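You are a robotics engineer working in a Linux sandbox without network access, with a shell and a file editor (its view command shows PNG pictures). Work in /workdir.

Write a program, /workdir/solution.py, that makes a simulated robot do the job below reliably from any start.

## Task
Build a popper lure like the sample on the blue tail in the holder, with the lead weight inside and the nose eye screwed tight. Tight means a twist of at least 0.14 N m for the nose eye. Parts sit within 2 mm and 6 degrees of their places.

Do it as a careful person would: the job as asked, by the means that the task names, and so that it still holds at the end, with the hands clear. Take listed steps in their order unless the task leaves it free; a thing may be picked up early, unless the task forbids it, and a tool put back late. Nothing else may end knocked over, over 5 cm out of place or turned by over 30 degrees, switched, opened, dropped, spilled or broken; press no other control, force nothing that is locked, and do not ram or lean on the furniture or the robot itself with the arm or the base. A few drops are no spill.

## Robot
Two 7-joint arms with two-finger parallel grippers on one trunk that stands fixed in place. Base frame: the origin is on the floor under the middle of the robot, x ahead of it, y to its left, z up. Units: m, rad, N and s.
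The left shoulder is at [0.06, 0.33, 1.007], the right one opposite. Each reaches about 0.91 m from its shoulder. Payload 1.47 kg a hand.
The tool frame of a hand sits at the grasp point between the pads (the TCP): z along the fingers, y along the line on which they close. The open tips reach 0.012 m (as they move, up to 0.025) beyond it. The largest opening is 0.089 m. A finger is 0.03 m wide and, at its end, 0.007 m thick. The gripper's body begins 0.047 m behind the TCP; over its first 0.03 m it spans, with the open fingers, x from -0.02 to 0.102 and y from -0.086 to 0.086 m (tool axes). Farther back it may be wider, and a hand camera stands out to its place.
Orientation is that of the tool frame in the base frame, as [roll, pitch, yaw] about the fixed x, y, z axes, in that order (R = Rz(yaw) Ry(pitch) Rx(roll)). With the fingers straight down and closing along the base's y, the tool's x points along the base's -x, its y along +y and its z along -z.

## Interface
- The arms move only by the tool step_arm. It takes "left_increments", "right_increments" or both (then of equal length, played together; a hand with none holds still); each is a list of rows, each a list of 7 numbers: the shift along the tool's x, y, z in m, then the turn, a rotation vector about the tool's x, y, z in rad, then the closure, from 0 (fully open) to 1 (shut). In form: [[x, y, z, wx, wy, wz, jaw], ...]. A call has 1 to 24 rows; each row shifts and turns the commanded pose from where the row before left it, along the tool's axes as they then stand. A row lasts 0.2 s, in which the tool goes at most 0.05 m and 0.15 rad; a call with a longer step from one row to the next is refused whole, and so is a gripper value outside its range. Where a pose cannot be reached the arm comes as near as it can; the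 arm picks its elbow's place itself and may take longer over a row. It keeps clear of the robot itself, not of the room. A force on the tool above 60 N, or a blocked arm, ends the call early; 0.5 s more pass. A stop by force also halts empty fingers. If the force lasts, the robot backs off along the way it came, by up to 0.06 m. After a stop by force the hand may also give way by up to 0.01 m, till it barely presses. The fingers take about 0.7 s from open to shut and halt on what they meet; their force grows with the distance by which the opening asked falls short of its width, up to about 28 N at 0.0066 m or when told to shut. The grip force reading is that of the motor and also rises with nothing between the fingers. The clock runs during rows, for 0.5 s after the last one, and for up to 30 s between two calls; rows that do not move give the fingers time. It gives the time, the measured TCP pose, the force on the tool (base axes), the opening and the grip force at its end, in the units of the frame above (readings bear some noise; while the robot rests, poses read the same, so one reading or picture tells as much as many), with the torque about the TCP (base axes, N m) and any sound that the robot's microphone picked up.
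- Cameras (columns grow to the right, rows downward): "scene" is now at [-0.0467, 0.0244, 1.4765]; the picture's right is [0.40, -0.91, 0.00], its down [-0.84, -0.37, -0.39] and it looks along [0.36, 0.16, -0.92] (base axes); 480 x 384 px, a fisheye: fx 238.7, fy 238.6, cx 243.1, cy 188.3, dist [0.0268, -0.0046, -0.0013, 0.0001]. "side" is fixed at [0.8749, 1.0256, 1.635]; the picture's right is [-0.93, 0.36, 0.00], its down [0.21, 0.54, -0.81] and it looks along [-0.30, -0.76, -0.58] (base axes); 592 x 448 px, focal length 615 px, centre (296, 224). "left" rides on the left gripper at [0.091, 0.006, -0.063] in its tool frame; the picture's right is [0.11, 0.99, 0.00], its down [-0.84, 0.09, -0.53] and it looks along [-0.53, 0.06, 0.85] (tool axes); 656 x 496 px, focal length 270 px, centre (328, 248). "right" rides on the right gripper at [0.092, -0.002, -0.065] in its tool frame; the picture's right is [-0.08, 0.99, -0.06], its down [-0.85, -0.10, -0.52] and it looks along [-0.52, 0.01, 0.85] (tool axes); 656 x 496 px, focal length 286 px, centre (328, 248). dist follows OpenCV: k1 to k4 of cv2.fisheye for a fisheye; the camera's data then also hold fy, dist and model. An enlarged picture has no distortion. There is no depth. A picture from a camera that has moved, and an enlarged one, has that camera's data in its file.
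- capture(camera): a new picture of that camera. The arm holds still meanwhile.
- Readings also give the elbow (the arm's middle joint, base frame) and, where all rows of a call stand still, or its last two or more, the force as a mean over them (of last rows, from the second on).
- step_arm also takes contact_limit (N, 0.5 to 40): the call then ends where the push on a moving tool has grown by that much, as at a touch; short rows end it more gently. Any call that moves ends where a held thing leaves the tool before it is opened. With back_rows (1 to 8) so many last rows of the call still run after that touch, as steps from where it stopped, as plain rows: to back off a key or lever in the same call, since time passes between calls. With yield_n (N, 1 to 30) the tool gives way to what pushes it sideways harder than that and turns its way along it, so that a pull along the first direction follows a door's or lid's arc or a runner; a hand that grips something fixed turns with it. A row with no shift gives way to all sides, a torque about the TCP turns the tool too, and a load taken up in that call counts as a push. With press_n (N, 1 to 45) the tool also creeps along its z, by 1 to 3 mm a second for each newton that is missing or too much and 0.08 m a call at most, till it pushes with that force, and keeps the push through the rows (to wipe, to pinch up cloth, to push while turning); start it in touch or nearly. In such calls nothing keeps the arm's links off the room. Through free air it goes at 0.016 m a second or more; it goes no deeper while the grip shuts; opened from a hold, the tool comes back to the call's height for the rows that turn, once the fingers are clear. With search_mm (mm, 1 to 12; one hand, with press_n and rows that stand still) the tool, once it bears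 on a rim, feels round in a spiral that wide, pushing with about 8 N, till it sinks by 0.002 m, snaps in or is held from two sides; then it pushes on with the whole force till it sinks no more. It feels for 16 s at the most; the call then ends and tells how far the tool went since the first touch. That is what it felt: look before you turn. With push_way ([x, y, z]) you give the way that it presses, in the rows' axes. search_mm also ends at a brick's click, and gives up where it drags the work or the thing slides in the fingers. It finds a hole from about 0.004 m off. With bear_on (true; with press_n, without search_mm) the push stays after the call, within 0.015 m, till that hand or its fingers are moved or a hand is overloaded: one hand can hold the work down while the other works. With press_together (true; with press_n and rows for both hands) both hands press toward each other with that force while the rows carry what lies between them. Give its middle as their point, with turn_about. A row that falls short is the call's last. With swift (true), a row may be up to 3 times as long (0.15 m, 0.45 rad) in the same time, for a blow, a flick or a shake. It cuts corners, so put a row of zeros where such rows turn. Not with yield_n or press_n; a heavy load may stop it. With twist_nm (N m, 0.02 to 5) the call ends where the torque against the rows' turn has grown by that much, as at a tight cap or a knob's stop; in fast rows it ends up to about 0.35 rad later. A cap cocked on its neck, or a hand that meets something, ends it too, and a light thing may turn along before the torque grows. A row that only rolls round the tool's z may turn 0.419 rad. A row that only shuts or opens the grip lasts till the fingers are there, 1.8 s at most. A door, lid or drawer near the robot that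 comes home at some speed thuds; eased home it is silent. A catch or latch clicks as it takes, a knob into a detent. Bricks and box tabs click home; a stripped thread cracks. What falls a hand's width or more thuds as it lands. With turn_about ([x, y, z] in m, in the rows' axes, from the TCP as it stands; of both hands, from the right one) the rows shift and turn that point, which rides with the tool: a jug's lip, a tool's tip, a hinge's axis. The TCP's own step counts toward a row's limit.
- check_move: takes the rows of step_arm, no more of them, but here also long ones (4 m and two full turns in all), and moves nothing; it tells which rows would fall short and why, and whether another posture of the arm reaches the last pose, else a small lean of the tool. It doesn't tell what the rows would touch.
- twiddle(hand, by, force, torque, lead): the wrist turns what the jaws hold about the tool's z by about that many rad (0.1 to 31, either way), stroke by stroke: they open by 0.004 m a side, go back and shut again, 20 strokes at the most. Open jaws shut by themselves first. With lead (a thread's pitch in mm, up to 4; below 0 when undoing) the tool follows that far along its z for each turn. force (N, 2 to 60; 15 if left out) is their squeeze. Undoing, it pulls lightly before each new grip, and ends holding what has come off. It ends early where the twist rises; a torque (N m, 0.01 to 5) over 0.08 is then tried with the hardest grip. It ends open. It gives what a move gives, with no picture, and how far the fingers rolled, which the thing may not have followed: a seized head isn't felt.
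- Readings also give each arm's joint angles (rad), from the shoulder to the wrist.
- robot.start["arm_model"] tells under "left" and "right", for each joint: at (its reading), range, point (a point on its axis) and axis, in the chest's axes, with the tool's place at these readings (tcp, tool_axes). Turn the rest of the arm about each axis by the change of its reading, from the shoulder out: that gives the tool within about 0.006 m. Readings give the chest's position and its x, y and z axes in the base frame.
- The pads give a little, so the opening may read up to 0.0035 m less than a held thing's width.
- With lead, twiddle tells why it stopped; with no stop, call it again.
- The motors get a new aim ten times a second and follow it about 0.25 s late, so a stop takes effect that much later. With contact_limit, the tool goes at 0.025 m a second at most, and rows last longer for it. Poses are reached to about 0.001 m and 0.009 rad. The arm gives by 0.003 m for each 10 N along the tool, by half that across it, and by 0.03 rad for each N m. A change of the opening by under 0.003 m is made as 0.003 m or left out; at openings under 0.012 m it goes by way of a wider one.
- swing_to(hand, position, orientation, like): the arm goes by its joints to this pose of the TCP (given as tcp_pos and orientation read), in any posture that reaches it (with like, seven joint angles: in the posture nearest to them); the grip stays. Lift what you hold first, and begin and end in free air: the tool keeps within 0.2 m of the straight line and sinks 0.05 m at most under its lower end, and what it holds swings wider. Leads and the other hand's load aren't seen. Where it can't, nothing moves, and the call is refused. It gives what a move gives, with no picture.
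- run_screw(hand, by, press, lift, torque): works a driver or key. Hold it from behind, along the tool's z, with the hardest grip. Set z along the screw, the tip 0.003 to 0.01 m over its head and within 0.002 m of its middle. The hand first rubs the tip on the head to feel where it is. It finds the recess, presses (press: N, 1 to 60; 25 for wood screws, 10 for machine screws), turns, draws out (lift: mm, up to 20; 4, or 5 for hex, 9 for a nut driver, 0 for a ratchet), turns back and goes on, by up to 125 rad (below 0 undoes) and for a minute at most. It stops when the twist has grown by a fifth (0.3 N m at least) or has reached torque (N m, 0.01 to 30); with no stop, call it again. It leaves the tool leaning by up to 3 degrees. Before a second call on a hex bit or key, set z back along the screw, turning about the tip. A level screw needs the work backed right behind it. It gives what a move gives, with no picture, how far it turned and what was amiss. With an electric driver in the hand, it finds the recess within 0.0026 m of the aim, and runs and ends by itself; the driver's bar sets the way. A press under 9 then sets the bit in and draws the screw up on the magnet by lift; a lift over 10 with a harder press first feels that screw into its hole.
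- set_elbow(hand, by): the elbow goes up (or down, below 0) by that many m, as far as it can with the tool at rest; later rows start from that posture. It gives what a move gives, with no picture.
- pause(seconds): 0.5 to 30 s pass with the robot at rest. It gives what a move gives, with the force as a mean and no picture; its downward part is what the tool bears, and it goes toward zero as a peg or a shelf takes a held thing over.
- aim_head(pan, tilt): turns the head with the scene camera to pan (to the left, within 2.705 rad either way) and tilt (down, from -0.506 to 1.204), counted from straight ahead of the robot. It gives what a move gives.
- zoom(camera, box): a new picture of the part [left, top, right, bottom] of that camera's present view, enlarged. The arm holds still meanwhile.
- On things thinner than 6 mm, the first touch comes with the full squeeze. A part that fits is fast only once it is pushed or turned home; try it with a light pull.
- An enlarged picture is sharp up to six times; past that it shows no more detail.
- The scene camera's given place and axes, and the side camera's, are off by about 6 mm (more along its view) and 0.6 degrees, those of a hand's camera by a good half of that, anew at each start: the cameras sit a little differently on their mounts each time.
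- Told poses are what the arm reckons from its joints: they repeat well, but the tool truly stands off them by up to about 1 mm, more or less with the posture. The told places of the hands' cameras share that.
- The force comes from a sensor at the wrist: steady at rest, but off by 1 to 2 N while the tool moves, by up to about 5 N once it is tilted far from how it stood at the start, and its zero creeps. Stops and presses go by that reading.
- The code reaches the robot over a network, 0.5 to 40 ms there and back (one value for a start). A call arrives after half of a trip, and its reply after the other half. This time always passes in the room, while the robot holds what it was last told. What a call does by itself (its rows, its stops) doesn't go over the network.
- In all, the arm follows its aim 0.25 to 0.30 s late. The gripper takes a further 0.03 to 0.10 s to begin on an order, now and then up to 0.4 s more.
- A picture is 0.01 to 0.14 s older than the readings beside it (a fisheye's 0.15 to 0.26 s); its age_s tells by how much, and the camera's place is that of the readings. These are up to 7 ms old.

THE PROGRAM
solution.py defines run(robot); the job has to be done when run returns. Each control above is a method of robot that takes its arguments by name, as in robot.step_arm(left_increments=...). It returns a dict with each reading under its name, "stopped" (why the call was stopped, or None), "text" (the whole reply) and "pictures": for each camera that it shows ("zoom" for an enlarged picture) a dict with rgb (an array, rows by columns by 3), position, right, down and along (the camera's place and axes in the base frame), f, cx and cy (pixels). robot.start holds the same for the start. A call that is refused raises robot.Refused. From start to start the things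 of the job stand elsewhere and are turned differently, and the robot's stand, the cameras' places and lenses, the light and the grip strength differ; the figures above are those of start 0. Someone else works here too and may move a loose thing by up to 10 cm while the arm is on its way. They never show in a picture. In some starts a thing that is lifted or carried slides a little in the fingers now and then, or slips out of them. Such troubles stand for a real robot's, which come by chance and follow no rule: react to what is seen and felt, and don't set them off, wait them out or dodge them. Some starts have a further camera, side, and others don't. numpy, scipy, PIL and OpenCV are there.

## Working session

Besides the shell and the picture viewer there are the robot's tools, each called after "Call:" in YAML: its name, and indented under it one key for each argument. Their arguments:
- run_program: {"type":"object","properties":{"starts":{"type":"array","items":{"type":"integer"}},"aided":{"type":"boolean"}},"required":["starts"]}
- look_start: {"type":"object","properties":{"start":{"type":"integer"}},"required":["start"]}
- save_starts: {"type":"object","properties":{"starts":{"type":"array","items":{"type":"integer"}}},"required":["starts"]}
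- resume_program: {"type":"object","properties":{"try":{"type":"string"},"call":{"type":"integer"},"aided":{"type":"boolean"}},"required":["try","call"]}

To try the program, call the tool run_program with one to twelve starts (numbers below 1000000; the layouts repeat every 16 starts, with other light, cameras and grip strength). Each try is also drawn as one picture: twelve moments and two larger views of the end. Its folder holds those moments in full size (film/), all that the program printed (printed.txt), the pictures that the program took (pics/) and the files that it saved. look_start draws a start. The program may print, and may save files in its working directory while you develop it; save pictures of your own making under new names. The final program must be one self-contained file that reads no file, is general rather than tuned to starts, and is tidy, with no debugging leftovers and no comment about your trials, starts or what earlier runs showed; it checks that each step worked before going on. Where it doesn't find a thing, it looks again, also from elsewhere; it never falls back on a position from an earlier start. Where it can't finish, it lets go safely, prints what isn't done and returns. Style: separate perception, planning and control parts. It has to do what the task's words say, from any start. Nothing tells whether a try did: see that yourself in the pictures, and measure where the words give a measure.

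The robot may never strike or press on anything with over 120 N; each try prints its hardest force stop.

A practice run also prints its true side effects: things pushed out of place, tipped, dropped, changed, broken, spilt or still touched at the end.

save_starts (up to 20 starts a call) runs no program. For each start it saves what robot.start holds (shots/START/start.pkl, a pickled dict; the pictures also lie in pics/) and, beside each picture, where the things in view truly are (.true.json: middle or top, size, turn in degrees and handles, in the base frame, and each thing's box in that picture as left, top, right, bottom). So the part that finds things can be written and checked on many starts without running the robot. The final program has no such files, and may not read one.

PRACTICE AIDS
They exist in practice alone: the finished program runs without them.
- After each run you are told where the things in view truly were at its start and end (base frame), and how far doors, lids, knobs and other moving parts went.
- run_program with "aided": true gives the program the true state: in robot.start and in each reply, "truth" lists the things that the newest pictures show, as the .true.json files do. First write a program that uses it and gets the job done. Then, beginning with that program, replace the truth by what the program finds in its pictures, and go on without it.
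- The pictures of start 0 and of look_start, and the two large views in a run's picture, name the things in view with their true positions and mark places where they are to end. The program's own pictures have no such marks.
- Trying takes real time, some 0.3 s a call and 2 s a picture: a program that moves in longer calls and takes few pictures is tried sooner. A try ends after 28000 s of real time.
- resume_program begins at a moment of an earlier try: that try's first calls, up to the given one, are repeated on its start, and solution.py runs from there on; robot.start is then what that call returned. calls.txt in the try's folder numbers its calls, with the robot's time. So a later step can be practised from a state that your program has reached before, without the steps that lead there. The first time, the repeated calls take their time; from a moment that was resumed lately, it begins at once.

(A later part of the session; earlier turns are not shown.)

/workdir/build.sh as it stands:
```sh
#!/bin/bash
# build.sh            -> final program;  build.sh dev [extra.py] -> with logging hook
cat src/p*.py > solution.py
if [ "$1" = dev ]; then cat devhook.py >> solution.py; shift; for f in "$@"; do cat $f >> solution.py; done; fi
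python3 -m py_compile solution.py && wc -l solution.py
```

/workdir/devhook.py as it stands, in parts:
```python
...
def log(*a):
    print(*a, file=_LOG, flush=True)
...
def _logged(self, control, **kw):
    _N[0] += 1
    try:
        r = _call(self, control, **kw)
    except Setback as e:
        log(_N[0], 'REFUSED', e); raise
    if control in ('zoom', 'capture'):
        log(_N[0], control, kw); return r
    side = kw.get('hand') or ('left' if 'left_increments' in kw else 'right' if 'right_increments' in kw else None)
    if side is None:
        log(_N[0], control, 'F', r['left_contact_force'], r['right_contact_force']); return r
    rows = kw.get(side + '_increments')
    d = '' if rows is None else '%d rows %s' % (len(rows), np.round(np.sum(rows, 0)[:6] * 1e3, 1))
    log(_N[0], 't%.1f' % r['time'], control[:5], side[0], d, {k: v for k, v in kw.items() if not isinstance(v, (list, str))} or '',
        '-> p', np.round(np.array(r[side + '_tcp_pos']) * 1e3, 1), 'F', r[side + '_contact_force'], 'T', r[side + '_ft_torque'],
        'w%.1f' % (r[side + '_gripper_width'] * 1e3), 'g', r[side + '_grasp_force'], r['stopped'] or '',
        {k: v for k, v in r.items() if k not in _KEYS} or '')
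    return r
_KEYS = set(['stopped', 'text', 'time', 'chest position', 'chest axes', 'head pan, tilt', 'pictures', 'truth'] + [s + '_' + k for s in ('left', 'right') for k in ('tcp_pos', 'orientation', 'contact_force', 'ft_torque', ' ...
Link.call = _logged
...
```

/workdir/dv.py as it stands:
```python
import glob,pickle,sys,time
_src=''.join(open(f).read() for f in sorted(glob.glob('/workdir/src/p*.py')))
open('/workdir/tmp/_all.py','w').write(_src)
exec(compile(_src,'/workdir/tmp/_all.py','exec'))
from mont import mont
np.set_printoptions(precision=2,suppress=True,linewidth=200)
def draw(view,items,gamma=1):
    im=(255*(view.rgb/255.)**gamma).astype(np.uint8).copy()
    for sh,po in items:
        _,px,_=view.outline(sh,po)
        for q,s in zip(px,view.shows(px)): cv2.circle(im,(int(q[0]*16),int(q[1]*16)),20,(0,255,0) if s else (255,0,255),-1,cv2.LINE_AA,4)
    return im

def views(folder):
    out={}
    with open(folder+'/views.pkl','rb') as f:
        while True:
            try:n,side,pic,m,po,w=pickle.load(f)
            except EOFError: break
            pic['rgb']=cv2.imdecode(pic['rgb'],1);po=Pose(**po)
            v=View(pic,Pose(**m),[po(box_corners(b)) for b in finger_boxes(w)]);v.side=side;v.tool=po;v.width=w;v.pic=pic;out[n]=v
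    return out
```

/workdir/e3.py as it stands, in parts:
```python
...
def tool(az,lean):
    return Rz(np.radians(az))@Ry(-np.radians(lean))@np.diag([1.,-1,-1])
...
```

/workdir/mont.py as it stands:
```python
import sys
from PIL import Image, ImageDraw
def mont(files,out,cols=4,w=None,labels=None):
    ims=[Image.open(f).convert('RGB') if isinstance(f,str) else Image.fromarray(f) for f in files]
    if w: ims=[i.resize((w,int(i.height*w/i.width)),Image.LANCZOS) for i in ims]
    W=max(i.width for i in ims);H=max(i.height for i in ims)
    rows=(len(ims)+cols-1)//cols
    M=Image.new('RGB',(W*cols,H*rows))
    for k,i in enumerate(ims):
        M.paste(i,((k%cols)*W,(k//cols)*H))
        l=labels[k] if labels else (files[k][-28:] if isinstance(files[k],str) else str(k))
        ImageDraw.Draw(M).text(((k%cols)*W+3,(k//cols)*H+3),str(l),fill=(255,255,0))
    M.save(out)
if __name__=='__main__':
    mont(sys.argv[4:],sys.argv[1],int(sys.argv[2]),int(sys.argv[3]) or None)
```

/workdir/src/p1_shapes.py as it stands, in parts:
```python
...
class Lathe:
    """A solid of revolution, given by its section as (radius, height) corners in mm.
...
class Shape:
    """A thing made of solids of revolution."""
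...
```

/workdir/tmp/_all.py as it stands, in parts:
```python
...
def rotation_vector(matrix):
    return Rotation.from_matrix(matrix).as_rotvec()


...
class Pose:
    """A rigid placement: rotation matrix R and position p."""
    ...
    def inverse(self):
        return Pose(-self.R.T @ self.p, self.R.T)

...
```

```bash
cd /workdir && ls runs/007_start0; grep -v ' zoom ' runs/007_start0/log.txt | sed -e 's/  */ /g' | awk '/=====/{f=1} f||/cal/' | cut -c1-230
```

```text
calls.txt
film
film.png
log.txt
pics
printed.txt
solution.py
state.pkl
views.pkl
cal right [ 0.65 -0.37 0.87 5.29 6.13 -3.03] tip [684.09 125.15 974.7 ] [-0.07 0.02 99.73] 1.022681188635651
cal left [ 1.16 -0.63 -0.12 -2.02 2.26 3.21] tip [684.08 125.01 975.27] [ -0.01 0.12 100.19] 1.7354639267698018
===== lead weight
44 t47.7 swing l -> p [ 554.7 247.1 1041.2] F [1.0, 1.9, 0.7] T [-0.22, 0.17, -0.18] w88.9 g 0.0 
45 t49.2 step_ l 4 rows [-89.6 0.2 123.7 -3.5 1.3 -0.2] -> p [554.6 247.5 888.7] F [0.7, 2.2, 1.0] T [-0.24, 0.16, -0.19] w32.3 g 0.1 {"left joints allow a turn about the tool's z of": [4.189, -4.189]}
46 pause F [0.7, 1.9, 1.0] [-2.2, -0.6, 0.2]
fit 0.58997595 0.9041916167664671 [-0.13 -0.12 0. ]
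48 t51.6 step_ l 3 rows [-27.1 0.1 37.3 3.5 0.3 -2.6] -> p [555.1 246.3 843.1] F [0.7, 2.1, 1.0] T [-0.23, 0.17, -0.19] w32.3 g 0.0 {"left joints allow a turn about the tool's z of": [5.061, -5.061]}
49 t52.3 step_ l 1 rows [-3.1 -0.7 3.4 -1.8 0.3 4.7] {'contact_limit': 4} -> p [554.7 247. 838.4] F [1.0, 2.1, 1.1] T [-0.24, 0.21, -0.2] w32.3 g 0.0 {"left joints allow a turn about the tool's z of": [5.061, -5.061]}
50 t53.0 step_ l 1 rows [ 0. -0.1 -0.1 3.5 0.3 -2.6] -> p [554.5 247. 838.2] F [0.9, 2.0, 1.1] T [-0.23, 0.2, -0.2] w32.3 g 0.0 {"left joints allow a turn about the tool's z of": [5.061, -5.061]}
51 t53.8 step_ l 1 rows [ 0.3 -0.1 -0.1 3.5 0.3 -2.6] -> p [554.4 247.6 838.4] F [1.0, 1.9, 1.2] T [-0.21, 0.21, -0.19] w32.3 g 0.1 {"left joints allow a turn about the tool's z of": [5.061, -5.061]}
52 t54.5 step_ l 1 rows [ 0.4 0.5 0.1 -5.6 -7.7 1.4] -> p [554.9 246.5 838.4] F [0.9, 2.0, 1.0] T [-0.23, 0.19, -0.19] w32.3 g 0.1 {"left joints allow a turn about the tool's z of": [5.061, -5.061]}
53 t55.2 step_ l 1 rows [-0.2 -0.5 -0.3 -1.2 0.3 3.9] -> p [554.4 247.8 838.3] F [1.0, 2.1, 0.9] T [-0.23, 0.18, -0.19] w32.3 g 0.1 {"left joints allow a turn about the tool's z of": [5.061, -5.061]}
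54 t56.8 step_ l 3 rows [0. 0. 0. 0. 0. 0.] -> p [554.4 247.9 838.2] F [1.0, 1.9, 1.0] T [-0.22, 0.19, -0.18] w14.1 g 28.3 {'left_mean force': [0.92, 1.96, 0.92], 'right_mean force': [-2.07, -0.74, 0.19], "left joints allow a turn
55 pause F [0.9, 2.0, 0.9] [-2.0, -0.8, 0.2]
gripped fit 0.6645161290322581 [ 0.16 0.67 -0.03] [-0.22 0.3 57.3 ] {'centre': [0.562, 0.247, 0.812], 'yaw': -33.0, 'tilt': 0, 'foot_top_z': [0.802, 0.822]}
57 t59.5 step_ l 6 rows [ 119.4 0.3 -164.4 0. 0. 0. ] -> p [ 555. 247.1 1041.6] F [1.3, 2.1, 0.6] T [-0.26, 0.21, -0.21] w14.1 g 27.6 {"left joints allow a turn about the tool's z of": [3.84, -3.84]}
58 t61.8 step_ l 5 rows [118. 87.9 85.7 -88.9 1.8 122.7] -> p [ 677.4 129.6 1042.3] F [0.9, 1.8, 0.9] T [-0.18, 0.18, -0.18] w14.1 g 27.8 {"left joints allow a turn about the tool's z of": [3.142, -3.142]}
59 t63.5 step_ l 2 rows [-14.6 1.5 20.3 -1.5 3. 2.1] -> p [ 678. 127. 1016.1] F [1.0, 1.8, 1.0] T [-0.19, 0.21, -0.19] w14.1 g 27.6 {"left joints allow a turn about the tool's z of": [3.665, -3.665]}
60 t64.2 step_ l 1 rows [-0.4 -0.8 -1.7 -1.5 3. 2.1] -> p [ 676.1 128.3 1017.7] F [1.1, 1.9, 1.0] T [-0.19, 0.22, -0.19] w14.1 g 28.3 {"left joints allow a turn about the tool's z of": [3.665, -3.665]}
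61 t65.0 step_ l 1 rows [ 0.5 -0.1 0.9 -0.4 -4. -9.2] -> p [ 677.7 127.8 1017.5] F [0.9, 1.8, 0.9] T [-0.17, 0.19, -0.18] w14.1 g 27.7 {"left joints allow a turn about the tool's z of": [3.665, -3.665]}
62 t65.7 step_ l 1 rows [-0.7 -0.1 -0.3 0.5 3. 2.1] -> p [ 677.1 129. 1017.3] F [0.9, 1.7, 0.9] T [-0.17, 0.19, -0.17] w14.1 g 27.5 {"left joints allow a turn about the tool's z of": [3.665, -3.665]}
63 t66.4 step_ l 1 rows [0.1 0.9 0.1 0.5 3. 2.1] -> p [ 676.5 127.6 1017.2] F [1.1, 2.1, 1.0] T [-0.21, 0.22, -0.21] w14.1 g 27.9 {"left joints allow a turn about the tool's z of": [3.665, -3.665]}
64 pause F [0.9, 1.9, 0.9] [-2.1, -0.5, 0.2]
hover fit 0.6410256410256411 [ 0.26 0.99 -0.29] [-0.71 -0.08 57.3 ] off [ 0.06 0.42 -0.41] {'centre': [0.684, 0.125, 0.991], 'yaw': -42.0, 'tilt': 1, 'foot_top_z': [0.981, 1.001]}
66 t68.2 step_ l 1 rows [ 0.7 0.2 -0.1 -5.5 -11.3 -1.2] -> p [ 676.7 126.6 1018.4] F [1.0, 1.9, 0.7] T [-0.2, 0.19, -0.19] w14.1 g 28.4 {"left joints allow a turn about the tool's z of": [3.665, -3.665]}
67 t68.9 step_ l 1 rows [-0.5 -0.8 0.6 -3.1 4.7 -0.3] -> p [ 677.2 127.6 1016.9] F [0.9, 1.6, 0.9] T [-0.16, 0.19, -0.17] w14.1 g 27.9 {"left joints allow a turn about the tool's z of": [3.665, -3.665]}
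68 t69.7 step_ l 1 rows [ 0.2 0.3 -0.7 7.6 -0.3 -2.8] -> p [ 677.3 128. 1017.4] F [0.9, 1.6, 0.8] T [-0.17, 0.2, -0.17] w14.1 g 27.7 {"left joints allow a turn about the tool's z of": [3.665, -3.665]}
69 t70.4 step_ l 1 rows [-0. 0.7 -0.3 1. -0.4 3.7] -> p [ 676.5 127.7 1018. ] F [1.0, 1.9, 0.7] T [-0.19, 0.2, -0.19] w14.1 g 28.2 {"left joints allow a turn about the tool's z of": [3.665, -3.665]}
70 pause F [0.9, 1.9, 0.9] [-2.1, -0.4, 0.2]
hover fit 0.7243589743589743 [-0.06 -0.22 -0.27] [-0.07 -0.09 57.3 ] off [-0.38 -0.12 0.15] {'centre': [0.684, 0.125, 0.992], 'yaw': -42.0, 'tilt': 0, 'foot_top_z': [0.982, 1.002]}
72 t73.8 step_ l 9 rows [-9.2 -0.3 13.3 -2.8 -0.7 0.5] {'contact_limit': 3} -> p [ 677.2 126.4 1001.3] F [1.0, 1.8, 0.7] T [-0.18, 0.19, -0.17] w14.1 g 28.3 {"left joints allow a turn about the tool's z of": [3.665, -3.665]}
entry None [ 0.4 -0.86 -10.56]
73 t78.1 step_ l 19 rows [-55.3 -0.8 75.3 -3.8 0.3 -1.1] {'contact_limit': 8} -> p [677. 126.6 907. ] F [1.0, 2.0, 1.1] T [-0.2, 0.22, -0.2] w14.1 g 27.6 {"left joints allow a turn about the tool's z of": [3.84, -3.84]}
down None [ 0.07 -1.07 -104.86]
74 t79.4 step_ l 3 rows [0. 0. 0. 0. 0. 0.] -> p [677. 126.8 907.9] F [0.9, 1.7, 1.1] T [-0.17, 0.19, -0.17] w31.7 g 0.1 {'left_mean force': [1.03, 1.78, 1.18], 'right_mean force': [-2.0, -0.32, 0.14], "left joints allow a turn ab
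75 pause F [0.9, 1.8, 1.2] [-2.0, -0.4, 0.1]
after {'centre': [0.684, 0.125, 0.874], 'yaw': -46.0, 'tilt': 0, 'foot_top_z': [0.864, 0.884]} {'centre': [0.684, 0.125, 0.89], 'yaw': -88.0, 'tilt': 0, 'foot_top_z': [0.805, 0.975]}
77 t81.9 step_ l 4 rows [ 74.7 1.4 -103.1 0. 0. 0. ] -> p [ 676.9 125.8 1035.6] F [0.8, 1.9, 1.0] T [-0.21, 0.16, -0.2] w31.7 g 0.1 {"left joints allow a turn about the tool's z of": [3.142, -3.142]}
===== white body
78 t83.2 swing l -> p [ 615.7 40.7 1060.9] F [0.5, 1.1, 0.6] T [-0.15, 0.09, -0.08] w31.7 g 0.0 
79 t84.7 step_ l 4 rows [-65.2 0. 138.7 1.7 0.3 -0.3] -> p [614.4 41. 907.4] F [0.6, 1.2, 0.5] T [-0.16, 0.11, -0.08] w59.6 g 0.1 {"left joints allow a turn about the tool's z of": [4.014, -3.316]}
80 pause F [0.7, 1.2, 0.6] [-2.0, -0.4, 0.2]
fit 0.8740386 0.9758064516129032 [0.51 0.28 0. ]
82 t86.9 step_ l 3 rows [-18.4 -0.1 42.4 1.7 0.3 -0.3] -> p [616.3 40.6 861.4] F [0.6, 1.3, 0.6] T [-0.18, 0.1, -0.09] w59.6 g 0.0 {"left joints allow a turn about the tool's z of": [4.189, -3.316]}
83 t87.6 step_ l 1 rows [-2.2 -0.2 3.1 1.7 0.3 -0.3] {'contact_limit': 4} -> p [615. 40.9 857.3] F [0.8, 1.2, 0.6] T [-0.16, 0.13, -0.08] w59.6 g 0.0 {"left joints allow a turn about the tool's z of": [4.189, -3.316]}
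84 t88.3 step_ l 1 rows [ 0.8 -0.1 -0. 1.7 0.3 -0.3] -> p [615.8 41.2 858.4] F [0.5, 1.2, 0.7] T [-0.16, 0.1, -0.08] w59.6 g 0.1 {"left joints allow a turn about the tool's z of": [4.189, -3.316]}
85 t89.1 step_ l 1 rows [-0.4 0.3 0.6 1.7 0.3 -0.3] -> p [616.3 41. 857.2] F [0.6, 1.3, 0.4] T [-0.16, 0.1, -0.09] w59.6 g 0.0 {"left joints allow a turn about the tool's z of": [4.189, -3.316]}
86 t89.8 step_ l 1 rows [-0.3 0.2 -0.7 -7.6 -1.7 4.3] -> p [615.7 40.1 858.5] F [0.6, 1.1, 0.6] T [-0.15, 0.11, -0.08] w59.6 g 0.0 {"left joints allow a turn about the tool's z of": [4.189, -3.316]}
87 t90.5 step_ l 1 rows [-0.5 -0.8 0.7 -2.3 -3.7 -4.8] -> p [615.4 40.7 857.2] F [0.5, 1.2, 0.8] T [-0.16, 0.1, -0.08] w59.6 g 0.0 {"left joints allow a turn about the tool's z of": [4.189, -3.316]}
88 t92.0 step_ l 3 rows [0. 0. 0. 0. 0. 0.] -> p [615.4 40.9 857.3] F [0.6, 1.3, 0.7] T [-0.17, 0.1, -0.09] w41.6 g 27.4 {'left_mean force': [0.61, 1.31, 0.76], 'right_mean force': [-1.97, -0.31, 0.15], "left joints allow a turn a
89 pause F [0.6, 1.4, 0.6] [-1.9, -0.3, 0.2]
gripped fit 0.9739130434782609 [0.16 0.2 0.05] [ 0.03 0.02 57.3 ] {'centre': [0.621, 0.041, 0.825], 'yaw': 171.0, 'tilt': 0, 'foot_top_z': [0.802, 0.847]}
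91 t94.8 step_ l 6 rows [ 85. 0.1 -184.8 0. 0. 0. ] -> p [ 615.1 41.9 1059.5] F [0.9, 1.0, 0.2] T [-0.14, 0.14, -0.08] w41.6 g 28.3 {"left joints allow a turn about the tool's z of": [3.665, -2.618]}
92 t96.1 step_ l 3 rows [ 43.3 -95.1 18.5 -77.8 1.9 169.6] -> p [ 680. 126.6 1061.8] F [0.6, 1.4, 0.7] T [-0.14, 0.13, -0.09] w41.6 g 27.8 {"left joints allow a turn about the tool's z of": [3.142, -3.142]}
93 t97.0 step_ l 2 rows [-11.4 0.2 22.8 2.1 -4. 2.4] -> p [ 678.9 125.8 1036.2] F [0.5, 1.1, 1.0] T [-0.13, 0.13, -0.08] w41.6 g 28.0 {"left joints allow a turn about the tool's z of": [3.142, -3.142]}
94 t97.7 step_ l 1 rows [ 0.1 -0.8 -0.1 -1.4 2. -1.3] -> p [ 678.4 126.8 1036.1] F [0.5, 1.2, 0.6] T [-0.15, 0.1, -0.09] w41.6 g 27.7 {"left joints allow a turn about the tool's z of": [3.142, -3.142]}
95 t98.5 step_ l 1 rows [ 0.8 -0. 0.2 -1.4 2. -1.3] -> p [ 679.9 126.9 1035.9] F [0.7, 1.3, 0.3] T [-0.17, 0.11, -0.1] w41.6 g 27.3 {"left joints allow a turn about the tool's z of": [3.142, -3.142]}
96 t99.2 step_ l 1 rows [-0.4 0.5 -0.6 4.1 -4. 2.4] -> p [ 678.5 126.3 1036.9] F [0.6, 1.3, 0.4] T [-0.17, 0.11, -0.09] w41.6 g 27.7 {"left joints allow a turn about the tool's z of": [3.142, -3.142]}
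97 t99.9 step_ l 1 rows [ 0.3 -0.5 0.8 -1.4 3. -1.3] -> p [ 679.9 126.8 1036.6] F [0.4, 1.3, 0.3] T [-0.16, 0.07, -0.09] w41.6 g 27.5 {"left joints allow a turn about the tool's z of": [3.142, -3.142]}
98 pause F [0.4, 1.2, 0.4] [-1.8, -0.5, 0.0]
hover fit 0.9298245614035088 [ 0.12 -0.17 0.1 ] [ 0.1 -0.12 57.3 ] off [0.62 0.19 0.19] {'centre': [0.685, 0.125, 1.004], 'yaw': 160.0, 'tilt': 0, 'foot_top_z': [0.981, 1.026]}
100 t101.7 step_ l 1 rows [-0.7 0.3 -0.1 -1. 2.3 -1.1] -> p [ 679.1 126.9 1036.4] F [0.5, 1.0, 0.6] T [-0.12, 0.11, -0.07] w41.6 g 27.4 {"left joints allow a turn about the tool's z of": [3.142, -3.142]}
101 t102.4 step_ l 1 rows [-0. 0.2 0.2 4.9 -4.7 1.6] -> p [ 679. 126.5 1035.2] F [0.7, 1.2, 0.5] T [-0.15, 0.12, -0.08] w41.6 g 28.1 {"left joints allow a turn about the tool's z of": [3.142, -3.142]}
102 t103.1 step_ l 1 rows [ 0.4 -0.2 -0.9 -1. 2.3 -1.1] -> p [ 679. 126.5 1037. ] F [0.5, 1.1, 0.6] T [-0.14, 0.1, -0.08] w41.6 g 27.5 {"left joints allow a turn about the tool's z of": [3.142, -3.142]}
103 t104.0 step_ l 1 rows [-0.3 -0.2 0.7 -1. 2.3 -1.1] -> p [ 678.8 127.1 1036.1] F [0.7, 1.5, 0.5] T [-0.18, 0.13, -0.11] w41.6 g 28.0 {"left joints allow a turn about the tool's z of": [3.142, -3.142]}
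104 pause F [0.7, 1.3, 0.5] [-1.8, -0.7, 0.1]
hover fit 0.9224137931034483 [-0.08 0.48 0.15] [-0.24 -0.02 57.3 ] off [-0.1 0.74 -0.03] {'centre': [0.684, 0.126, 1.003], 'yaw': 160.0, 'tilt': 0, 'foot_top_z': [0.981, 1.026]}
106 t107.2 step_ l 8 rows [-6.2 0.6 14.7 -0.8 -3.9 -2.1] {'contact_limit': 3} -> p [ 679.1 126.4 1019.9] F [0.6, 1.5, 0.5] T [-0.19, 0.11, -0.11] w41.6 g 28.2 {"left joints allow a turn about the tool's z of": [3.491, -3.142]}
entry None [ 0.2 0.14 -10.13]
107 t111.3 step_ l 18 rows [-36.8 0.3 79.8 -0.8 -3.9 -2.1] {'contact_limit': 8} -> p [679.2 126.3 933. ] F [0.6, 1.3, 0.6] T [-0.17, 0.12, -0.09] w41.6 g 27.4 {"left joints allow a turn about the tool's z of": [3.665, -3.665]}
down None [ -0.09 -0.09 -97.06]
108 t112.6 step_ l 3 rows [0. 0. 0. 0. 0. 0.] -> p [679.1 126.3 932.9] F [0.5, 1.3, 0.7] T [-0.17, 0.1, -0.09] w60.5 g 0.1 {'left_mean force': [0.52, 1.37, 0.7], 'right_mean force': [-1.81, -0.49, -0.03], "left joints allow a turn
109 pause F [0.6, 1.4, 0.8] [-1.8, -0.5, 0.0]
after {'centre': [0.684, 0.125, 0.898], 'yaw': 159.0, 'tilt': 0, 'foot_top_z': [0.875, 0.92]} {'centre': [0.684, 0.125, 0.89], 'yaw': -88.0, 'tilt': 0, 'foot_top_z': [0.805, 0.975]}
111 t114.8 step_ l 3 rows [ 42.5 0.3 -93. 0. 0. 0. ] -> p [ 679. 126.2 1035. ] F [0.7, 1.2, 0.2] T [-0.17, 0.11, -0.1] w60.5 g 0.1 {"left joints allow a turn about the tool's z of": [3.142, -3.142]}
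===== hook collar
112 t116.1 swing l -> p [ 649.8 350.7 1035.6] F [-0.2, 0.1, 0.5] T [-0.02, -0.02, 0.0] w60.5 g 0.0 
113 t117.5 step_ l 4 rows [-13.3 -0.4 156.2 3.8 0.3 -2.2] -> p [650.5 352.1 878.9] F [-0.3, 0.4, -0.3] T [-0.05, -0.05, -0.02] w60.5 g 0.0 {"left joints allow a turn about the tool's z of": [3.665, -3.665]}
114 pause F [0.0, 0.4, 0.2] [-1.6, -0.3, 0.0]
fit 0.5414511 0.5128205128205128 [-0.44 -0.14 0. ]
116 t119.8 step_ l 3 rows [-5.1 0.5 45.8 1.8 1.3 -2.2] -> p [649.9 351.1 833. ] F [0.0, 0.1, 0.3] T [-0.02, 0.0, -0.01] w60.5 g 0.0 {"left joints allow a turn about the tool's z of": [3.665, -3.665]}
117 t120.5 step_ l 1 rows [-0.5 0.5 4.1 -7.2 3.3 6.8] {'contact_limit': 4} -> p [649.7 350.6 828.5] F [0.1, 0.1, 0.4] T [-0.03, 0.01, -0.01] w60.5 g 0.1 {"left joints allow a turn about the tool's z of": [3.665, -3.665]}
118 t121.2 step_ l 1 rows [ 0.1 -0. -0.4 1.8 -0.7 -2.2] -> p [649.8 350.6 829. ] F [0.1, 0.2, 0.3] T [-0.03, 0.01, -0.01] w60.5 g 0.0 {"left joints allow a turn about the tool's z of": [3.665, -3.665]}
119 t122.5 step_ l 3 rows [0. 0. 0. 0. 0. 0.] -> p [649.8 350.5 829.1] F [-0.1, 0.1, 0.4] T [-0.01, -0.01, -0.01] w42.0 g 28.0 {'left_mean force': [0.02, 0.11, 0.34], 'right_mean force': [-1.74, -0.37, 0.1], "left joints allow a t
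120 pause F [0.0, 0.1, 0.4] [-1.8, -0.4, 0.2]
gripped fit 0.6730769230769231 [0.56 0.07 0.38] [ 0.58 -0.14 57.3 ] {'centre': [0.639, 0.351, 0.806], 'yaw': 175.0, 'tilt': 0, 'foot_top_z': [0.802, 0.81]}
122 t125.5 step_ l 6 rows [ 17.8 0.3 -202. 0. 0. 0. ] -> p [ 648.6 350.1 1032. ] F [0.0, 0.1, 0.4] T [-0.01, -0.01, 0.0] w42.0 g 27.6 {"left joints allow a turn about the tool's z of": [3.142, -3.142]}
123 t128.0 step_ l 6 rows [ 66.3 219.9 6.3 -31. -0.6 351.2] -> p [ 691.5 124.1 1032.9] F [-0.2, 0.3, 0.2] T [-0.05, -0.04, -0.01] w42.0 g 28.1 {"left joints allow a turn about the tool's z of": [3.316, -3.142]}
124 t129.0 step_ l 2 rows [-3.3 1.5 24.6 3.7 -5. 3.5] -> p [ 689.5 123.2 1007. ] F [0.2, 0.2, 0.0] T [-0.03, 0.0, -0.02] w42.0 g 27.9 {"left joints allow a turn about the tool's z of": [3.316, -3.142]}
125 t130.5 step_ l 1 rows [ 0.6 0.1 -1. -3.6 1. 4.5] -> p [ 689.5 121.4 1008.1] F [-0.1, 0.2, 0.1] T [-0.04, -0.02, -0.01] w42.0 g 27.9 {"left joints allow a turn about the tool's z of": [3.316, -3.142]}
126 t131.2 step_ l 1 rows [-0. -1.6 -0. -2.7 1. -5.5] -> p [ 689.9 122.6 1008.4] F [-0.1, 0.2, 0.2] T [-0.03, -0.03, -0.01] w42.0 g 27.4 {"left joints allow a turn about the tool's z of": [3.316, -3.142]}
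127 t132.1 step_ l 1 rows [-0.1 -0.3 0.3 -2.7 1. -5.5] -> p [ 690. 123. 1007.5] F [0.0, 0.2, 0.5] T [-0.02, 0.01, 0.0] w42.0 g 28.0 {"left joints allow a turn about the tool's z of": [3.316, -3.142]}
128 t132.8 step_ l 1 rows [ 0.1 0.1 -0.6 3.5 -6. 5.5] -> p [ 690.1 122.8 1008. ] F [-0.1, 0.2, 0.0] T [-0.02, -0.03, -0.01] w42.0 g 26.9 {"left joints allow a turn about the tool's z of": [3.316, -3.142]}
129 pause F [-0.2, 0.2, 0.0] [-1.5, -0.1, 0.3]
hover fit 0.6622516556291391 [ 0.72 -0.09 0.62] [-0.36 0.38 57.3 ] off [ 0.71 -0.21 0.32] {'centre': [0.68, 0.127, 0.985], 'yaw': 155.0, 'tilt': 0, 'foot_top_z': [0.981, 0.989]}
131 t134.6 step_ l 1 rows [-0.6 0.2 0.3 3.7 -8. 7.3] -> p [ 689.8 123.9 1007.7] F [-0.1, 0.2, 0.1] T [-0.03, -0.02, 0.0] w42.0 g 27.4 {"left joints allow a turn about the tool's z of": [3.316, -3.142]}
132 t135.4 step_ l 1 rows [-0. 1.2 0.3 2.1 6. -0.7] -> p [ 689.4 122.6 1008.3] F [-0.2, 0.4, -0.1] T [-0.06, -0.03, -0.01] w42.0 g 28.1 {"left joints allow a turn about the tool's z of": [3.316, -3.142]}
133 t136.1 step_ l 1 rows [-0.1 -0.2 0.9 -2.8 -3. -0.6] -> p [ 689.5 122.7 1006.2] F [-0.1, 0.4, 0.1] T [-0.06, -0.02, -0.01] w42.0 g 27.9 {"left joints allow a turn about the tool's z of": [3.316, -3.142]}
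134 t136.8 step_ l 1 rows [-0. -0.1 -1.2 2.2 6. -1.7] -> p [ 689.4 122.6 1007.6] F [0.0, 0.6, 0.1] T [-0.09, -0.01, -0.01] w42.0 g 27.5 {"left joints allow a turn about the tool's z of": [3.316, -3.142]}
135 pause F [-0.1, 0.4, 0.0] [-1.7, -0.3, 0.2]
hover fit 0.7133333333333334 [ 0.11 -0.32 0.38] [-0.15 0.03 57.3 ] off [ 0.04 -0.42 0.25] {'centre': [0.679, 0.127, 0.985], 'yaw': 155.0, 'tilt': 1, 'foot_top_z': [0.98, 0.989]}
137 t140.2 step_ l 9 rows [-1.4 -0.3 16.2 0.3 -2.8 -7.2] {'contact_limit': 3} -> p [688.7 122.4 991. ] F [-0.1, 0.2, 0.0] T [-0.03, -0.02, 0.0] w42.0 g 27.8 {"left joints allow a turn about the tool's z of": [3.316, -3.142]}
entry None [ -0.58 -0.66 -10.05]
138 t142.5 step_ l 9 rows [-2.9 -0.4 42.9 -0.3 -2.7 0.8] {'contact_limit': 8} -> p [689.5 122.5 947.5] F [0.1, 0.1, 0.0] T [-0.01, 0.0, 0.0] w42.0 g 27.3 {"left joints allow a turn about the tool's z of": [3.316, -3.316]}
down None [ 0.22 -0.56 -53.55]
139 t143.9 step_ l 3 rows [0. 0. 0. 0. 0. 0.] -> p [689.8 122.4 947.9] F [0.0, 0.2, 0.4] T [-0.02, -0.01, -0.01] w60.1 g 0.1 {'left_mean force': [-0.07, 0.22, 0.31], 'right_mean force': [-1.68, -0.23, 0.22], "left joints allow a t
140 pause F [0.0, 0.3, 0.4] [-1.7, -0.3, 0.3]
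after {'centre': [0.679, 0.127, 0.924], 'yaw': 155.0, 'tilt': 0, 'foot_top_z': [0.92, 0.928]} {'centre': [0.684, 0.125, 0.89], 'yaw': -88.0, 'tilt': 0, 'foot_top_z': [0.805, 0.975]}
142 t146.2 step_ l 3 rows [ 6.5 -0.1 -87.1 0. 0. 0. ] -> p [ 688.7 122.6 1035.5] F [-0.3, 0.1, 0.5] T [0.0, -0.04, 0.0] w60.1 g 0.2 {"left joints allow a turn about the tool's z of": [3.316, -3.142]}
===== red head
143 t148.3 swing l -> p [ 727.8 313.4 1063.5] F [0.5, 1.4, 0.8] T [-0.19, 0.1, -0.1] w60.1 g 0.0 
144 t150.4 step_ l 4 rows [-65.2 -0.7 138.6 3. 0.3 -5.6] -> p [726.9 314.7 910.6] F [0.7, 1.4, 0.6] T [-0.19, 0.12, -0.09] w63.1 g 0.0 {"left joints allow a turn about the tool's z of": [3.665, -3.665]}
145 pause F [0.6, 1.2, 0.5] [-1.6, -0.1, 0.1]
fit 0.6748385 0.8617886178861789 [-0.13 -0.45 0. ]
147 t152.8 step_ l 3 rows [-19.3 1. 42.1 -0.6 0.3 2.5] -> p [726.7 313.7 864.2] F [0.6, 1.5, 0.5] T [-0.2, 0.09, -0.1] w63.1 g 0.1 {"left joints allow a turn about the tool's z of": [3.665, -3.665]}
148 t153.5 step_ l 1 rows [-1.2 0. 3.7 -0.6 0.3 2.5] {'contact_limit': 4} -> p [727.8 314.1 860.3] F [0.4, 1.4, 0.8] T [-0.19, 0.1, -0.1] w63.1 g 0.1 {"left joints allow a turn about the tool's z of": [3.665, -3.665]}
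149 t154.3 step_ l 1 rows [-0.5 0.5 -0.3 -0.6 1.3 2.5] -> p [726.4 313.5 860.3] F [0.4, 1.4, 0.8] T [-0.18, 0.08, -0.09] w63.1 g 0.2 {"left joints allow a turn about the tool's z of": [3.665, -3.665]}
150 t155.0 step_ l 1 rows [ 0.7 -0.2 0.3 -0.6 0.3 2.5] -> p [727.9 313.4 860.8] F [0.4, 1.3, 0.5] T [-0.18, 0.08, -0.09] w63.1 g 0.0 {"left joints allow a turn about the tool's z of": [3.665, -3.665]}
151 t155.7 step_ l 1 rows [-0.9 -0.2 0.1 2. 0.3 -5.6] -> p [727.2 313.4 860.6] F [0.6, 1.5, 0.5] T [-0.2, 0.11, -0.1] w63.1 g 0.0 {"left joints allow a turn about the tool's z of": [3.665, -3.665]}
152 t156.4 step_ l 1 rows [-0.1 -0.3 0.2 -0.8 0.3 2.5] -> p [726.7 314.2 860.5] F [0.5, 1.4, 0.7] T [-0.19, 0.1, -0.1] w63.1 g 0.1 {"left joints allow a turn about the tool's z of": [3.665, -3.665]}
153 t158.0 step_ l 3 rows [0. 0. 0. 0. 0. 0.] -> p [727.1 314.4 859.7] F [0.6, 1.3, 0.9] T [-0.19, 0.13, -0.09] w44.4 g 28.0 {'left_mean force': [0.67, 1.44, 0.8], 'right_mean force': [-1.58, -0.19, 0.06], "left joints allow a tur
154 pause F [0.8, 1.4, 0.7] [-1.6, -0.2, 0.1]
gripped fit 0.3438914027149321 [-0.27 0.25 -0.01] [ 0.86 0.48 57.29] {'centre': [0.733, 0.315, 0.827], 'yaw': -65.0, 'tilt': 0, 'foot_top_z': [0.803, 0.851]}
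156 t160.7 step_ l 6 rows [ 86.9 -0.7 -184.2 0. 0. 0. ] -> p [ 727.4 313.7 1063.5] F [0.9, 1.4, -0.1] T [-0.19, 0.12, -0.1] w44.4 g 27.5 {"left joints allow a turn about the tool's z of": [3.142, -3.142]}
157 t162.3 step_ l 5 rows [ -19.1 190.6 -9.5 -124.9 3.9 265.6] -> p [ 679.5 128.8 1063. ] F [0.6, 1.8, 0.7] T [-0.21, 0.11, -0.12] w44.4 g 27.6 {"left joints allow a turn about the tool's z of": [3.142, -3.142]}
158 t163.2 step_ l 2 rows [-9.7 1.5 22.3 -1.4 -1. -1.3] -> p [ 679. 125.9 1038.7] F [0.7, 1.2, 0.7] T [-0.15, 0.14, -0.09] w44.4 g 27.7 {"left joints allow a turn about the tool's z of": [3.491, -3.142]}
159 t163.9 step_ l 1 rows [ 0.3 -1.5 0.1 0.6 -2. -1.3] -> p [ 680. 127.5 1039.5] F [0.6, 1.4, 0.5] T [-0.18, 0.12, -0.1] w44.4 g 27.5 {"left joints allow a turn about the tool's z of": [3.491, -3.142]}
160 t164.6 step_ l 1 rows [-0.5 0.4 0.7 0.6 -2. -1.3] -> p [ 679.8 127.3 1038.2] F [0.6, 1.4, 0.7] T [-0.17, 0.12, -0.1] w44.4 g 27.6 {"left joints allow a turn about the tool's z of": [3.491, -3.142]}
161 t165.4 step_ l 1 rows [ 0.2 0.1 -0.5 0.6 -2. -1.3] -> p [ 679.9 127.6 1039.5] F [0.7, 1.3, 0.9] T [-0.16, 0.15, -0.1] w44.4 g 28.1 {"left joints allow a turn about the tool's z of": [3.491, -3.142]}
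162 t166.1 step_ l 1 rows [-0.3 0.4 0.7 5. 5. 0.5] -> p [ 679.2 126. 1037.9] F [0.4, 1.6, 0.7] T [-0.19, 0.11, -0.11] w44.4 g 28.5 {"left joints allow a turn about the tool's z of": [3.491, -3.142]}
163 pause F [0.5, 1.4, 0.8] [-1.8, -0.3, 0.3]
hover fit 0.2237442922374429 [ 0.22 0.47 -0.04] [-0.18 -0.32 57.3 ] off [ 0.03 -0.36 -0.33] {'centre': [0.685, 0.125, 1.005], 'yaw': -81.0, 'tilt': 0, 'foot_top_z': [0.981, 1.029]}
165 t167.9 step_ l 1 rows [ 0.1 -0.8 -0.3 -10.8 -1.4 7.9] -> p [ 679.6 127.8 1038.6] F [0.4, 1.7, 0.4] T [-0.2, 0.1, -0.1] w44.4 g 27.9 {"left joints allow a turn about the tool's z of": [3.491, -3.142]}
166 t168.6 step_ l 1 rows [ 0.2 0.6 -0. -0.4 6.6 -2.9] -> p [ 679.8 127.6 1038.8] F [0.4, 1.4, 0.5] T [-0.18, 0.09, -0.11] w44.4 g 27.9 {"left joints allow a turn about the tool's z of": [3.491, -3.142]}
167 t169.3 step_ l 1 rows [-0.1 0.5 0. -0.4 -5.4 -3. ] -> p [ 679.4 125.7 1038.7] F [0.3, 1.3, 0.7] T [-0.16, 0.09, -0.09] w44.4 g 27.1 {"left joints allow a turn about the tool's z of": [3.491, -3.142]}
168 t170.1 step_ l 1 rows [-0.2 -1.4 -0.2 5.3 1.6 -0.2] -> p [ 679.4 127.6 1038.2] F [0.6, 1.3, 0.8] T [-0.14, 0.14, -0.1] w44.4 g 27.7 {"left joints allow a turn about the tool's z of": [3.491, -3.142]}
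169 pause F [0.3, 1.3, 0.6] [-1.8, -0.3, 0.2]
hover fit 0.6558139534883721 [-0.17 0.02 -0.01] [ 1. 0.29 57.29] off [-0.07 1.04 -0.14] {'centre': [0.685, 0.126, 1.006], 'yaw': -82.0, 'tilt': 0, 'foot_top_z': [0.982, 1.03]}
171 t173.4 step_ l 9 rows [ -7.3 1.8 14.1 16.7 14.8 -11.2] {'contact_limit': 3} -> p [ 679.2 125.6 1022.7] F [0.6, 1.4, 0.8] T [-0.17, 0.13, -0.11] w44.4 g 28.1 {"left joints allow a turn about the tool's z of": [3.316, -3.142]}
entry None [ 0.55 -0.61 -9.98]
172 t175.6 step_ l 8 rows [-16.2 0.2 31.1 -0.6 1.9 -0.3] {'contact_limit': 8} -> p [678.9 126.6 987.5] F [0.6, 1.4, 0.8] T [-0.17, 0.14, -0.11] w44.4 g 27.7 {"left joints allow a turn about the tool's z of": [3.665, -3.142]}
down None [ 0.25 0.39 -45.18]
173 t176.9 step_ l 3 rows [0. 0. 0. 0. 0. 0.] -> p [678.4 127. 987.5] F [0.6, 1.3, 0.9] T [-0.16, 0.12, -0.1] w62.7 g 0.1 {'left_mean force': [0.59, 1.36, 0.91], 'right_mean force': [-1.83, -0.37, 0.13], "left joints allow a turn 
174 pause F [0.5, 1.3, 1.0] [-1.9, -0.4, 0.1]
after {'centre': [0.684, 0.125, 0.952], 'yaw': -80.0, 'tilt': 0, 'foot_top_z': [0.928, 0.976]} {'centre': [0.684, 0.125, 0.89], 'yaw': -88.0, 'tilt': 0, 'foot_top_z': [0.805, 0.975]}
176 t178.8 step_ l 2 rows [ 21.2 -0.6 -42.9 0. 0. 0. ] -> p [ 678.3 127.3 1035.2] F [0.7, 1.5, 1.0] T [-0.18, 0.14, -0.11] w62.7 g 0.1 {"left joints allow a turn about the tool's z of": [3.316, -3.142]}
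177 t180.8 swing l -> p [ 419.8 330.2 1120. ] F [0.9, 1.6, 0.7] T [-0.21, 0.14, -0.13] w62.7 g 0.0 
```

View /workdir/runs/007_start0/film.png

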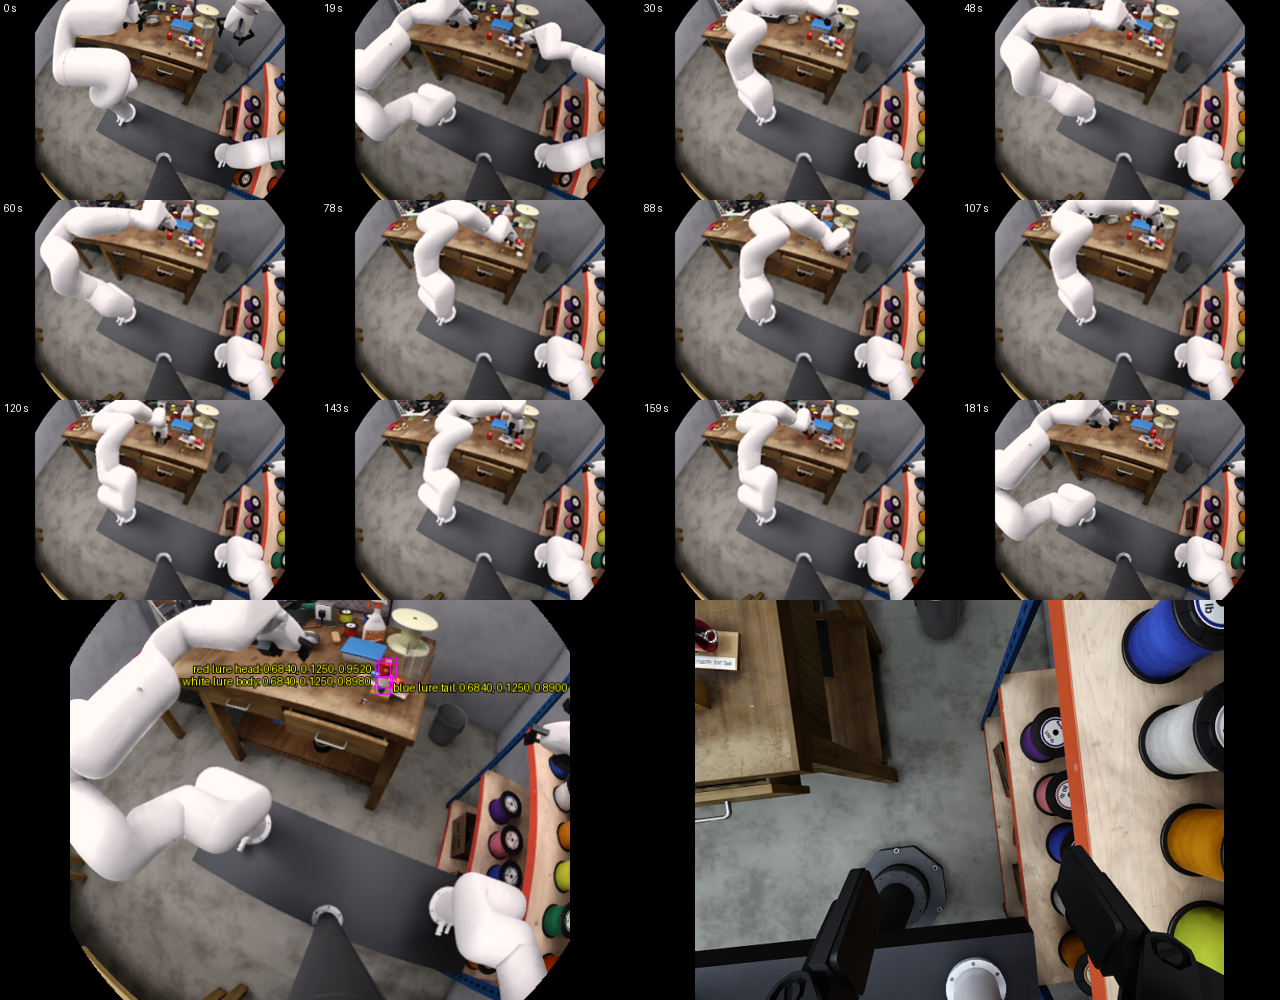

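```bash
cd /workdir && python3 - <<'E'
s=open('devhook.py').read()
s=s.replace("'joint angles', 'elbow')","'joint angles', 'elbow', 'mean force')").replace("if k not in _KEYS}","if k not in _KEYS and 'joints allow' not in k}")
open('devhook.py','w').write(s)
E
python3 - <<'E'
from dv import *
V=views('runs/007_start0')
r=[]
for n,v in V.items():
    if v.side=='left':
        c=v.tool.inverse()*v.told;r.append(np.r_[c.p,rotation_vector(c.R)]*1e3)
r=np.array(r);print(r.std(0),np.abs(r-r.mean(0)).max(0))
print(list(V))
st,T=pickle.load(open('runs/007_start0/state.pkl','rb'))
POCK=Shape(Lathe([(0, -35), (12.5, -35), (17.5, 0), (8.3, 0), (7.5, -1), (7.5, -11), (0, -11)], [2, 3,5]))
k=[n for n,v in V.items() if v.side=='left'][:10:2]
ims=[cv2.resize(draw(V[n],[(POCK,Pose(st[0][2]))] ,.6)[124:372,164:492],None,fx=2,fy=2) for n in (k[0],k[2],k[4])]
ims+=[V[n].rgb for n in(56,71,76,90,105,121,136,141,155,164,170,175)]
mont(ims,'tmp/a.png',4,400)
E
```

```text
[0.12 0.15 0.19 0.63 0.69 0.58] [0.25 0.26 0.4  1.13 1.49 1.53]
[5, 6, 9, 10, 13, 14, 17, 18, 21, 22, 26, 27, 30, 31, 34, 35, 38, 39, 42, 43, 47, 56, 65, 71, 76, 81, 90, 99, 105, 110, 115, 121, 130, 136, 141, 146, 155, 164, 170, 175]
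```

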